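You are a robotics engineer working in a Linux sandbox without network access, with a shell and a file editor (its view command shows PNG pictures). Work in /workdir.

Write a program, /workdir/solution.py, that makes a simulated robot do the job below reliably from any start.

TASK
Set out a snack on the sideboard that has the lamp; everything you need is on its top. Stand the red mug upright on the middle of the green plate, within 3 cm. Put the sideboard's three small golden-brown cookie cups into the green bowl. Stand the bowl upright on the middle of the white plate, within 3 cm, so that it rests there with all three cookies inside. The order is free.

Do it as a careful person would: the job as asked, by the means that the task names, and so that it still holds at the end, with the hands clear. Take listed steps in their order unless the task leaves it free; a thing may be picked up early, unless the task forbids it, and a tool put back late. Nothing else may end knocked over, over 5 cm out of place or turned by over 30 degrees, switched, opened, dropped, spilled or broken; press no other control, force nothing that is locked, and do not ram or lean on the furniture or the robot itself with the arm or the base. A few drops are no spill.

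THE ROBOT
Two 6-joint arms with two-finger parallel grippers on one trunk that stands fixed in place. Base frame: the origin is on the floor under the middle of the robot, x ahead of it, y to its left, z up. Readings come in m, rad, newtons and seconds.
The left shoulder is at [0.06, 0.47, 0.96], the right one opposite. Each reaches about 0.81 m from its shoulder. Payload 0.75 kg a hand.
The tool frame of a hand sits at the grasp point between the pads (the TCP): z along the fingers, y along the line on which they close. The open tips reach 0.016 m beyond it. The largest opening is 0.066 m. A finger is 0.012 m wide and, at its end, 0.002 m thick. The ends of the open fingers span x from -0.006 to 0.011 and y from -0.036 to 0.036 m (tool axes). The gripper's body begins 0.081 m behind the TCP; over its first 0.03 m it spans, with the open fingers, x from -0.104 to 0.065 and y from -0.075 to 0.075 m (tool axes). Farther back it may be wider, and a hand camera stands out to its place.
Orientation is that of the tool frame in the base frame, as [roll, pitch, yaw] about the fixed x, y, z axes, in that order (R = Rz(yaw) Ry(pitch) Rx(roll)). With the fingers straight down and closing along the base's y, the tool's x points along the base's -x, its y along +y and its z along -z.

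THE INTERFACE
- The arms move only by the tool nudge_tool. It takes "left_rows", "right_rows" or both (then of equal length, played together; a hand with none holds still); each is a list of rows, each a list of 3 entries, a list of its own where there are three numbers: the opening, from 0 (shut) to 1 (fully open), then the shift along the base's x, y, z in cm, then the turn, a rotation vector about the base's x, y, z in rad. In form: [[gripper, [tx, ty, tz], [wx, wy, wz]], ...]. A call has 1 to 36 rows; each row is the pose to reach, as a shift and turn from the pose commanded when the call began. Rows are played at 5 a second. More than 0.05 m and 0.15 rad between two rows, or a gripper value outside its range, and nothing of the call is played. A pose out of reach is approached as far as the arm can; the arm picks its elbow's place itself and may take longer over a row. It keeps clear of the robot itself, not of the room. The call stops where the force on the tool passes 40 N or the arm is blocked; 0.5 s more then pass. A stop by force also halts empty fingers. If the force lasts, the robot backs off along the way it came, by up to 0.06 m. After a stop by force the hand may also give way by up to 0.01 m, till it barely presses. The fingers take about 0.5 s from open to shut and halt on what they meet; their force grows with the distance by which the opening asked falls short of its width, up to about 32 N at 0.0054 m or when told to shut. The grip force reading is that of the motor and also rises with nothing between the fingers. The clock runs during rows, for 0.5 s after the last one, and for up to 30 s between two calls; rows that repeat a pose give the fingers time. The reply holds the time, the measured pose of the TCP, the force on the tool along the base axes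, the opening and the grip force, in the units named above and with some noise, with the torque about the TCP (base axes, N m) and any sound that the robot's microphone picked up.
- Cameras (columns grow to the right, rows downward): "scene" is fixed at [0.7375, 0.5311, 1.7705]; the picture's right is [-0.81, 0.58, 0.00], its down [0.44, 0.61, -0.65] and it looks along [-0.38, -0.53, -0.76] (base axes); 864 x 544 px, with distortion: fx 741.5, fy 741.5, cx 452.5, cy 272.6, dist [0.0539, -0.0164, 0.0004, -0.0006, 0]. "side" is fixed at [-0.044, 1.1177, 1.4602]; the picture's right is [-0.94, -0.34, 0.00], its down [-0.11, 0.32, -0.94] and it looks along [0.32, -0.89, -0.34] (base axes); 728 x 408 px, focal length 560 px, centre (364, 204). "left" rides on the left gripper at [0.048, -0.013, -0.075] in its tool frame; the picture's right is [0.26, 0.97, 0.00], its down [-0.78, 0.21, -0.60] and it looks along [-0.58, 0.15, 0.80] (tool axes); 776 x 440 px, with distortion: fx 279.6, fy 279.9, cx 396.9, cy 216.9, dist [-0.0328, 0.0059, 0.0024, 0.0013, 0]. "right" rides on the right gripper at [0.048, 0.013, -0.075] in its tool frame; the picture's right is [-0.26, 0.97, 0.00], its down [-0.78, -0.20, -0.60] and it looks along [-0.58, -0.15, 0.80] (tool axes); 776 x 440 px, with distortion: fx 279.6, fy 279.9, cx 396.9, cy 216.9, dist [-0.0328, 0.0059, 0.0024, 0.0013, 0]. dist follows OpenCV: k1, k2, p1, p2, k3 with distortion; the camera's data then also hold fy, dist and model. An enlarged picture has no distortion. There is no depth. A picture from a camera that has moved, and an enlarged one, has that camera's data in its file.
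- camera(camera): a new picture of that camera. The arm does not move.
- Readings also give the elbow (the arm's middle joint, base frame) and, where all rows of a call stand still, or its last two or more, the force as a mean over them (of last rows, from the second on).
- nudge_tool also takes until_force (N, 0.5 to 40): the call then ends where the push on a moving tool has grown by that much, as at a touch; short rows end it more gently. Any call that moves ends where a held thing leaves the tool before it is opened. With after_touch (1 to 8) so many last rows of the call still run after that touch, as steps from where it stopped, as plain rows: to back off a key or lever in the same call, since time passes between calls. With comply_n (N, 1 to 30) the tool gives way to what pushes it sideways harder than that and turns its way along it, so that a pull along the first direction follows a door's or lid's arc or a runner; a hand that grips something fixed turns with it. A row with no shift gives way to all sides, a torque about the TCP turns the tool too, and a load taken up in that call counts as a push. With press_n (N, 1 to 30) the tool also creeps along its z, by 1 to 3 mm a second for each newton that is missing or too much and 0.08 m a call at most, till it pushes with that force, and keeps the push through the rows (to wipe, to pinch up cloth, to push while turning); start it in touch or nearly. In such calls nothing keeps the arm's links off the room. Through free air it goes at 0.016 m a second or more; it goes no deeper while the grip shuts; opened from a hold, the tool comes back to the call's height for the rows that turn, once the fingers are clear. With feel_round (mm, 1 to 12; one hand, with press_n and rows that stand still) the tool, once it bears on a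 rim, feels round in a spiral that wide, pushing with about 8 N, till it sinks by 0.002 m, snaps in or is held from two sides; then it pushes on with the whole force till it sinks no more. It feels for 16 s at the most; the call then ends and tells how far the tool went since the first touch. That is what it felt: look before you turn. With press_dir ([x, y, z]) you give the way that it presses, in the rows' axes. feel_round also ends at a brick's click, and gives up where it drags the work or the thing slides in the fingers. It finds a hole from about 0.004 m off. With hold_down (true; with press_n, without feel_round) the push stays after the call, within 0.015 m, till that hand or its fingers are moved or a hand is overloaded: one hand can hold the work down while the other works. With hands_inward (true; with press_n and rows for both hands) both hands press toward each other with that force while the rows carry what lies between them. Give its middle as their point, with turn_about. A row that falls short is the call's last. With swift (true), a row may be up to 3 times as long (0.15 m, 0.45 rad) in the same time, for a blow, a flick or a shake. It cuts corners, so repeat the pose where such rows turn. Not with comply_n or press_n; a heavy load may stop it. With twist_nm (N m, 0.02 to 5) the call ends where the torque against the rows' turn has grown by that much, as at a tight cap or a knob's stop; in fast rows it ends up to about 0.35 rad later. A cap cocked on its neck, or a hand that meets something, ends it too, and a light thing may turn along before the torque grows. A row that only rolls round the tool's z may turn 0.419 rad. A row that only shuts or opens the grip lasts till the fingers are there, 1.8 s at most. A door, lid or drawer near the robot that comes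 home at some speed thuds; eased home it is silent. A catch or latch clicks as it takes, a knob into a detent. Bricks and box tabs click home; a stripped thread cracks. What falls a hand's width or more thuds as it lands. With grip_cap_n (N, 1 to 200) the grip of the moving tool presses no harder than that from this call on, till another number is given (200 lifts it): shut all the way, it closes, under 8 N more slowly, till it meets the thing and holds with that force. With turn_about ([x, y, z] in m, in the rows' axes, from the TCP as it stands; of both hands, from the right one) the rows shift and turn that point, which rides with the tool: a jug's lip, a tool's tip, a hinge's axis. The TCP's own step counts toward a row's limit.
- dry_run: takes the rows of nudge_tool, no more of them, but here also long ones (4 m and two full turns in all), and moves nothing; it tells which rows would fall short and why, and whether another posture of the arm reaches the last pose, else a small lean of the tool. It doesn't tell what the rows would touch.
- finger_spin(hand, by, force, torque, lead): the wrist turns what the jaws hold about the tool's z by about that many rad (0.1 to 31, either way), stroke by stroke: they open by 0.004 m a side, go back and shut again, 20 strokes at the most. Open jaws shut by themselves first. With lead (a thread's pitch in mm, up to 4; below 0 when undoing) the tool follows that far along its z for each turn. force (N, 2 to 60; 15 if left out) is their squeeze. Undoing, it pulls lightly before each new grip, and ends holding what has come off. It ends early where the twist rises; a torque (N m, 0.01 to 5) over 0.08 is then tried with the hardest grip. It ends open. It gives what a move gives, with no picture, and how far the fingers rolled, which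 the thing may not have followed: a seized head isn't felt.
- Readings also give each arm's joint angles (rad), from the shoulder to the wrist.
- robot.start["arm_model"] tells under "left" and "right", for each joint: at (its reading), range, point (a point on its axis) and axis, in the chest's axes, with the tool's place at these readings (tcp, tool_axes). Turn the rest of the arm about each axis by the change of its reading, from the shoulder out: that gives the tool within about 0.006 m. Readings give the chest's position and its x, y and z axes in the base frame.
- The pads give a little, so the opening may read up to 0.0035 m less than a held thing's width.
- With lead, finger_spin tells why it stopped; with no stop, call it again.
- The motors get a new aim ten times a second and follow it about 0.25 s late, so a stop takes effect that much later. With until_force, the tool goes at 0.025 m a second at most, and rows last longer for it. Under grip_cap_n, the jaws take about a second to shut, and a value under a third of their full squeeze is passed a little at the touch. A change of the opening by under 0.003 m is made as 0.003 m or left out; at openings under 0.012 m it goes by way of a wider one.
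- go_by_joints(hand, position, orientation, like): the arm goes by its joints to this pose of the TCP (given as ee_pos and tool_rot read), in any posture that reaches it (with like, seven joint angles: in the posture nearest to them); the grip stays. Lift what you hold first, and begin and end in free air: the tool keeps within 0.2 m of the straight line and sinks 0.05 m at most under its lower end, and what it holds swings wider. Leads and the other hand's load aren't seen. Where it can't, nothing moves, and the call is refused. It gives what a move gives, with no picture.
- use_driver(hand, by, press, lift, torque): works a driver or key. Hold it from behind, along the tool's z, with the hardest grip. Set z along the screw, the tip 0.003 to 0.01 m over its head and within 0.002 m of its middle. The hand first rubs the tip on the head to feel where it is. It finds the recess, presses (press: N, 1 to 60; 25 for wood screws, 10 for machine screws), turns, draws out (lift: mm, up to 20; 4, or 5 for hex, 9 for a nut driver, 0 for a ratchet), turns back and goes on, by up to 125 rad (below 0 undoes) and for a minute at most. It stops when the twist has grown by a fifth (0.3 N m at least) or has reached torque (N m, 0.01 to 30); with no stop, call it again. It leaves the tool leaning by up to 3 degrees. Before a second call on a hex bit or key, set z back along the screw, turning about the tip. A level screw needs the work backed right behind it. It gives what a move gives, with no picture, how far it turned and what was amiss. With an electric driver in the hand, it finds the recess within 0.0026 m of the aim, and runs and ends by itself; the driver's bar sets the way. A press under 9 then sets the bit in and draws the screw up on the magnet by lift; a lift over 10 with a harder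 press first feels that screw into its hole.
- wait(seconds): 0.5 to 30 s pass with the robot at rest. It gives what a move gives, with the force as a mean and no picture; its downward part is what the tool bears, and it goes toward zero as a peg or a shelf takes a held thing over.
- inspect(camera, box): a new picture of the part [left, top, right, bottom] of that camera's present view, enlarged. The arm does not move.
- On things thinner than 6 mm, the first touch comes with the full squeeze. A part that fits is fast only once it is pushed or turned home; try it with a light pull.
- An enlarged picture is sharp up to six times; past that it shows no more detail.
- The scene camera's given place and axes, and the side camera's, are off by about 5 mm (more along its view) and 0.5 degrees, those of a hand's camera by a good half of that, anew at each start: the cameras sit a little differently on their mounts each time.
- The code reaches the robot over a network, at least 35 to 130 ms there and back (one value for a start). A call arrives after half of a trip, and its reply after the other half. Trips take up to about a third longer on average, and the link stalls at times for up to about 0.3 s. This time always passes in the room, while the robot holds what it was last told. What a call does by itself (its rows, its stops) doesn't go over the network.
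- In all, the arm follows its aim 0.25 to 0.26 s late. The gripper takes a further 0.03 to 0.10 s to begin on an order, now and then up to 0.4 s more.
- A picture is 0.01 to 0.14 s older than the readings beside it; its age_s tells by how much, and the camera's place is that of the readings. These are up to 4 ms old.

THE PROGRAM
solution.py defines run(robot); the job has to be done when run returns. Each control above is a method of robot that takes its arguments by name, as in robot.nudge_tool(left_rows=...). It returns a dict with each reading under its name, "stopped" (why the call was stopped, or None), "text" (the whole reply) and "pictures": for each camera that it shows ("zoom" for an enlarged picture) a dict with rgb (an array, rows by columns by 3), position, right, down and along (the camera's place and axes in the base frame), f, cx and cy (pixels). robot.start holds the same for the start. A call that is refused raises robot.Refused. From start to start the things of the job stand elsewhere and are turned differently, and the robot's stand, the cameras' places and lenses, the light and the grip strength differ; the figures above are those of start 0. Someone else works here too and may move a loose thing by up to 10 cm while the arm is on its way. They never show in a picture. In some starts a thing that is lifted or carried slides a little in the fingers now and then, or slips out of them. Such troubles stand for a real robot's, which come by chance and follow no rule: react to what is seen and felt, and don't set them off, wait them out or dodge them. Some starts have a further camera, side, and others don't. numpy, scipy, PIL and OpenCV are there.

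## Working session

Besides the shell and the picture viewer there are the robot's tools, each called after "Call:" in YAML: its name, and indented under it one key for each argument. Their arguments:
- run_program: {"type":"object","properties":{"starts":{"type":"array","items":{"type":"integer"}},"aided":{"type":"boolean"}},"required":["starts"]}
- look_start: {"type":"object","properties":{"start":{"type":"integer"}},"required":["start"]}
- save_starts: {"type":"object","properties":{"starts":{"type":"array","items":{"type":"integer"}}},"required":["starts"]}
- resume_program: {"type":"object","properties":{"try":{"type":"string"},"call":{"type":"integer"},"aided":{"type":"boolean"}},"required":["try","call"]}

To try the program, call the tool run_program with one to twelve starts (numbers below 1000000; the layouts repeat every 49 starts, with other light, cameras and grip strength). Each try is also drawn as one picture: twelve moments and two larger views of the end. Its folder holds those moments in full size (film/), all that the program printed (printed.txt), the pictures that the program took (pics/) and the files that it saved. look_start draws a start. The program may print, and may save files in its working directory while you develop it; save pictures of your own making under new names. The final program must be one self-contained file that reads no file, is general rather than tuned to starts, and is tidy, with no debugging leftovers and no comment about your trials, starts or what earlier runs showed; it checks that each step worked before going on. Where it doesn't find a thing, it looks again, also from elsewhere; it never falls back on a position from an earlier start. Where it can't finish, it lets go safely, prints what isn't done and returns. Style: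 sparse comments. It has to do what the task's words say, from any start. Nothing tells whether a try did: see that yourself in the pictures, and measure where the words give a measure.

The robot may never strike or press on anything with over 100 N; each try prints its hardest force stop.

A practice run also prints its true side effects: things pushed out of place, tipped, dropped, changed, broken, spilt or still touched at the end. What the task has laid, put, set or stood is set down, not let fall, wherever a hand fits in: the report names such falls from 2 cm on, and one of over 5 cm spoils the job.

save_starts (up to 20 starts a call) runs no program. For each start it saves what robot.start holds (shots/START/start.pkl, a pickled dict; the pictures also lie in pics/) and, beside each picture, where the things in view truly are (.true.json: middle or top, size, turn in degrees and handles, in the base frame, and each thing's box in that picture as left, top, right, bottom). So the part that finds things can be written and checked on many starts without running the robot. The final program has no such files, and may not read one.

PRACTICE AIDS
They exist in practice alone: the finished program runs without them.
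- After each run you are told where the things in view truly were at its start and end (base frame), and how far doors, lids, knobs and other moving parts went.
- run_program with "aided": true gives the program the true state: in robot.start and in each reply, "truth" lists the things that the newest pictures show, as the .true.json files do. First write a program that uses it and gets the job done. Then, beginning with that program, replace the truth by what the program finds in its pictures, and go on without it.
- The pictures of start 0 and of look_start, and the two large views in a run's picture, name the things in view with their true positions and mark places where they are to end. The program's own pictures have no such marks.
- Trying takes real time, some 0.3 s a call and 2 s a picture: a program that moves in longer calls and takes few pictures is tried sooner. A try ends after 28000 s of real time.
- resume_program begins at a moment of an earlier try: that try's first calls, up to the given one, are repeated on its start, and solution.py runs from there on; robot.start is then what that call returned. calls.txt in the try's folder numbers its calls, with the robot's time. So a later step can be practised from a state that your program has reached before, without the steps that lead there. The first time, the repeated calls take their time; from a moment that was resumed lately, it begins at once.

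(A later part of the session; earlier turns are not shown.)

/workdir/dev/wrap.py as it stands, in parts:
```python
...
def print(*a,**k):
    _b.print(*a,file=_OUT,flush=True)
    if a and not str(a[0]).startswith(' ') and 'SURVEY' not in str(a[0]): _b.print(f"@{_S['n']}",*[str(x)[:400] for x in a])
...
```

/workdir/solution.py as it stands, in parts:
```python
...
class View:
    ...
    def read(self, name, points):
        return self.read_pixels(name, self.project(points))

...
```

```bash
cd /workdir && python3 - <<'E'
import numpy as np, cv2, glob
# end positions (mm) from the report: mug, green plate, bowl, white plate, cookies
E={130:((551,-145),(550,-135),(559,64),(560,70),[(543,58),(581,40),(578,85)]),
131:((599,-186),(600,-185),(606,24),(610,20),[(612,41),(587,3),(634,4)]),
132:((553,-133),(550,-135),(559,69),(560,70),[(583,50),(542,66),(574,96)]),
40:((545,-147),(550,-135),(554,67),(560,70),[(540,42),(554,85),(583,54)]),
41:((602,-209),(604,-203),(603,33),(610,20),[(585,33),(624,11),(621,59)]),
42:((548,-144),(550,-135),(558,62),(560,70),[(575,32),(579,77),(541,56)]),
43:((548,-146),(550,-135),(557,60),(560,70),[(539,59),(579,75),(570,31)]),
44:((594,-88),(600,-85),(606,113),(610,120),[(588,115),(627,94),(622,140)]),
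45:((540,-176),(542,-161),(558,71),(560,70),[(543,62),(579,87),(581,44)]),
46:((548,-160),(552,-149),(558,64),(559,70),[(552,81),(585,52),(539,40)]),
47:((596,-191),(600,-185),(605,29),(610,20),[(624,51),(587,25),(628,6)]),
48:((546,-147),(550,-135),(557,73),(560,70),[(540,69),(582,56),(571,99)])}
turn={130:-89,131:-82,132:-102,40:-111,41:-109,42:-107,43:-96,44:-71,45:-102,46:-111,47:-90,48:-104}
d=lambda a,b: np.linalg.norm(np.subtract(a,b))
ims=[]
for k,(m,g,b,w,c) in E.items():
    a=np.radians(turn[k]); ax=np.array(m)-19*np.array([np.cos(a),np.sin(a)])
    print(k,f"mug {d(m,g):.0f} (axis {d(ax,g):.0f}) bowl {d(b,w):.0f} cookies {max(d(x,b) for x in c):.0f}", repr(open(f'runs/029_start{k}/printed.txt').read().strip()))
    im=cv2.imread(f'runs/029_start{k}/film.png'); im=im[600:,:640]; im=cv2.resize(im,(400,250),interpolation=cv2.INTER_AREA)
    f=sorted(glob.glob(f'runs/029_start{k}/film/*'))
    last=[x for x in f if x.endswith(('.png','.jpg'))][-1]
    im=cv2.resize(cv2.imread(last),(432,272),interpolation=cv2.INTER_AREA); cv2.putText(im,str(k),(5,262),0,0.8,(0,255,255),2); ims.append(im)
print(f)
cv2.imwrite('dev/t.png',np.vstack([np.hstack(ims[i:i+4]) for i in (0,4,8)]))
E
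md5sum solution.py
```

```text
130 mug 10 (axis 9) bowl 6 cookies 33 ''
131 mug 1 (axis 18) bowl 6 cookies 34 'Looking again: the cookie is not where it was.'
132 mug 4 (axis 22) bowl 1 cookies 31 ''
40 mug 13 (axis 6) bowl 7 cookies 32 ''
41 mug 6 (axis 13) bowl 15 cookies 32 ''
42 mug 9 (axis 10) bowl 8 cookies 34 ''
43 mug 11 (axis 8) bowl 10 cookies 32 ''
44 mug 7 (axis 19) bowl 8 cookies 31 ''
45 mug 15 (axis 4) bowl 2 cookies 35 'Looking again: the bowl slid in the fingers.'
46 mug 12 (axis 7) bowl 6 cookies 31 'Looking again: the cookie is not where it was.'
47 mug 7 (axis 14) bowl 10 cookies 33 ''
48 mug 13 (axis 6) bowl 4 cookies 30 ''
['runs/029_start48/film/00_0s.png', 'runs/029_start48/film/01_13s.png', 'runs/029_start48/film/02_30s.png', 'runs/029_start48/film/03_50s.png', 'runs/029_start48/film/04_69s.png', 'runs/029_start48/film/05_88s.png', 'runs/029_start48/film/06_107s.png', 'runs/029_start48/film/07_124s.png', 'runs/029_start48/film/08_147s.png', 'runs/029_start48/film/09_166s.png', 'runs/029_start48/film/10_195s.png', 'runs/029_start48/film/11_217s.png']
e64963fb32d3da3da19d5bcef4e89241  solution.py
```

View /workdir/dev/t.png

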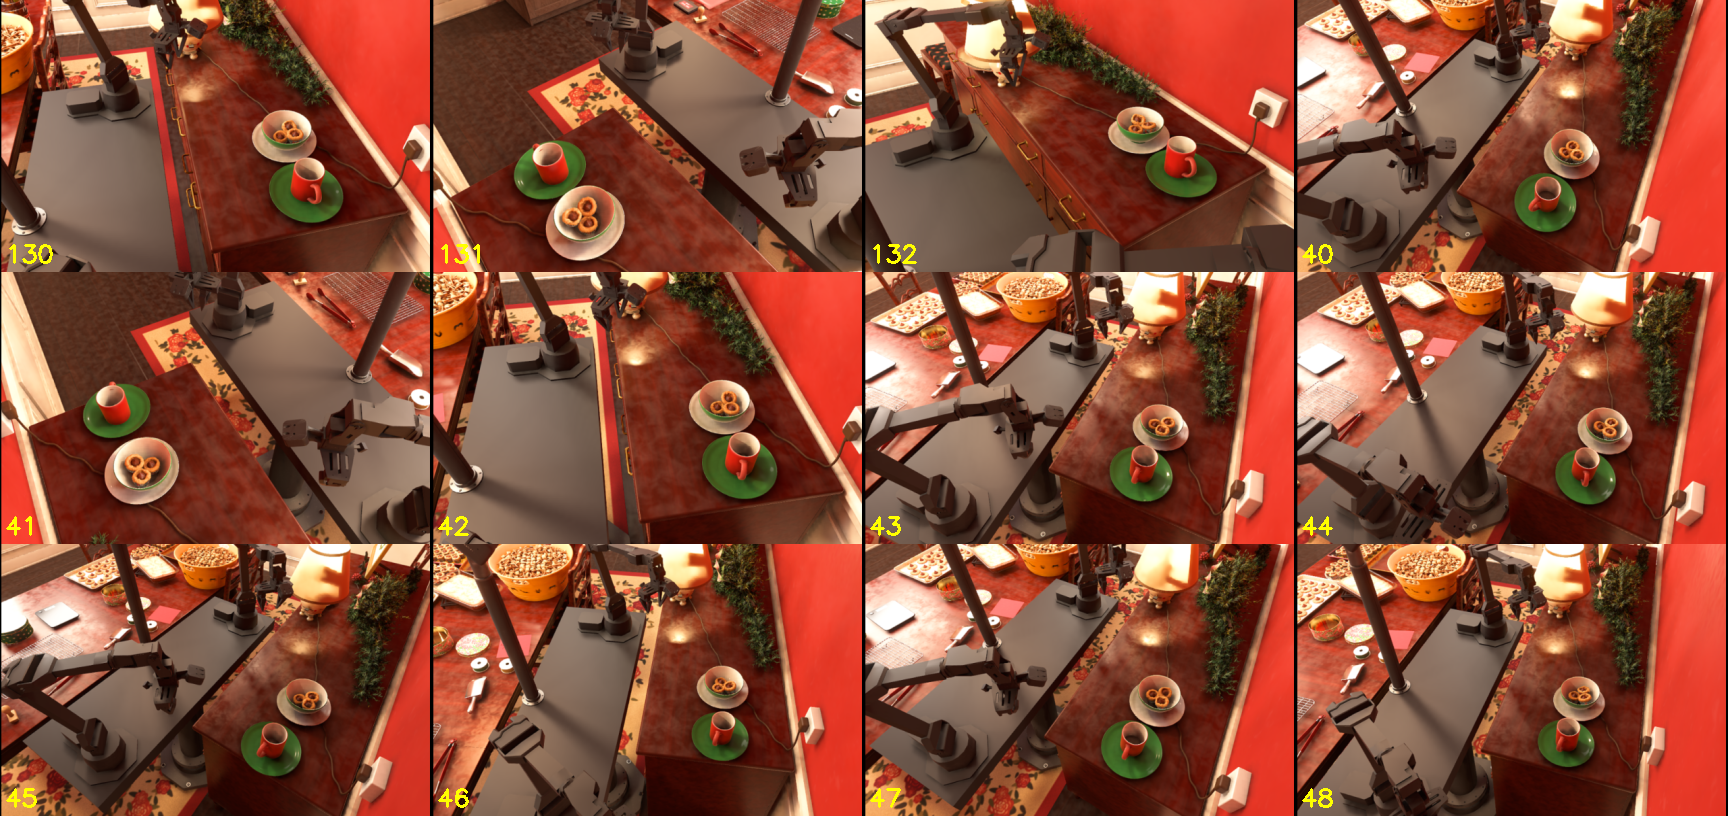

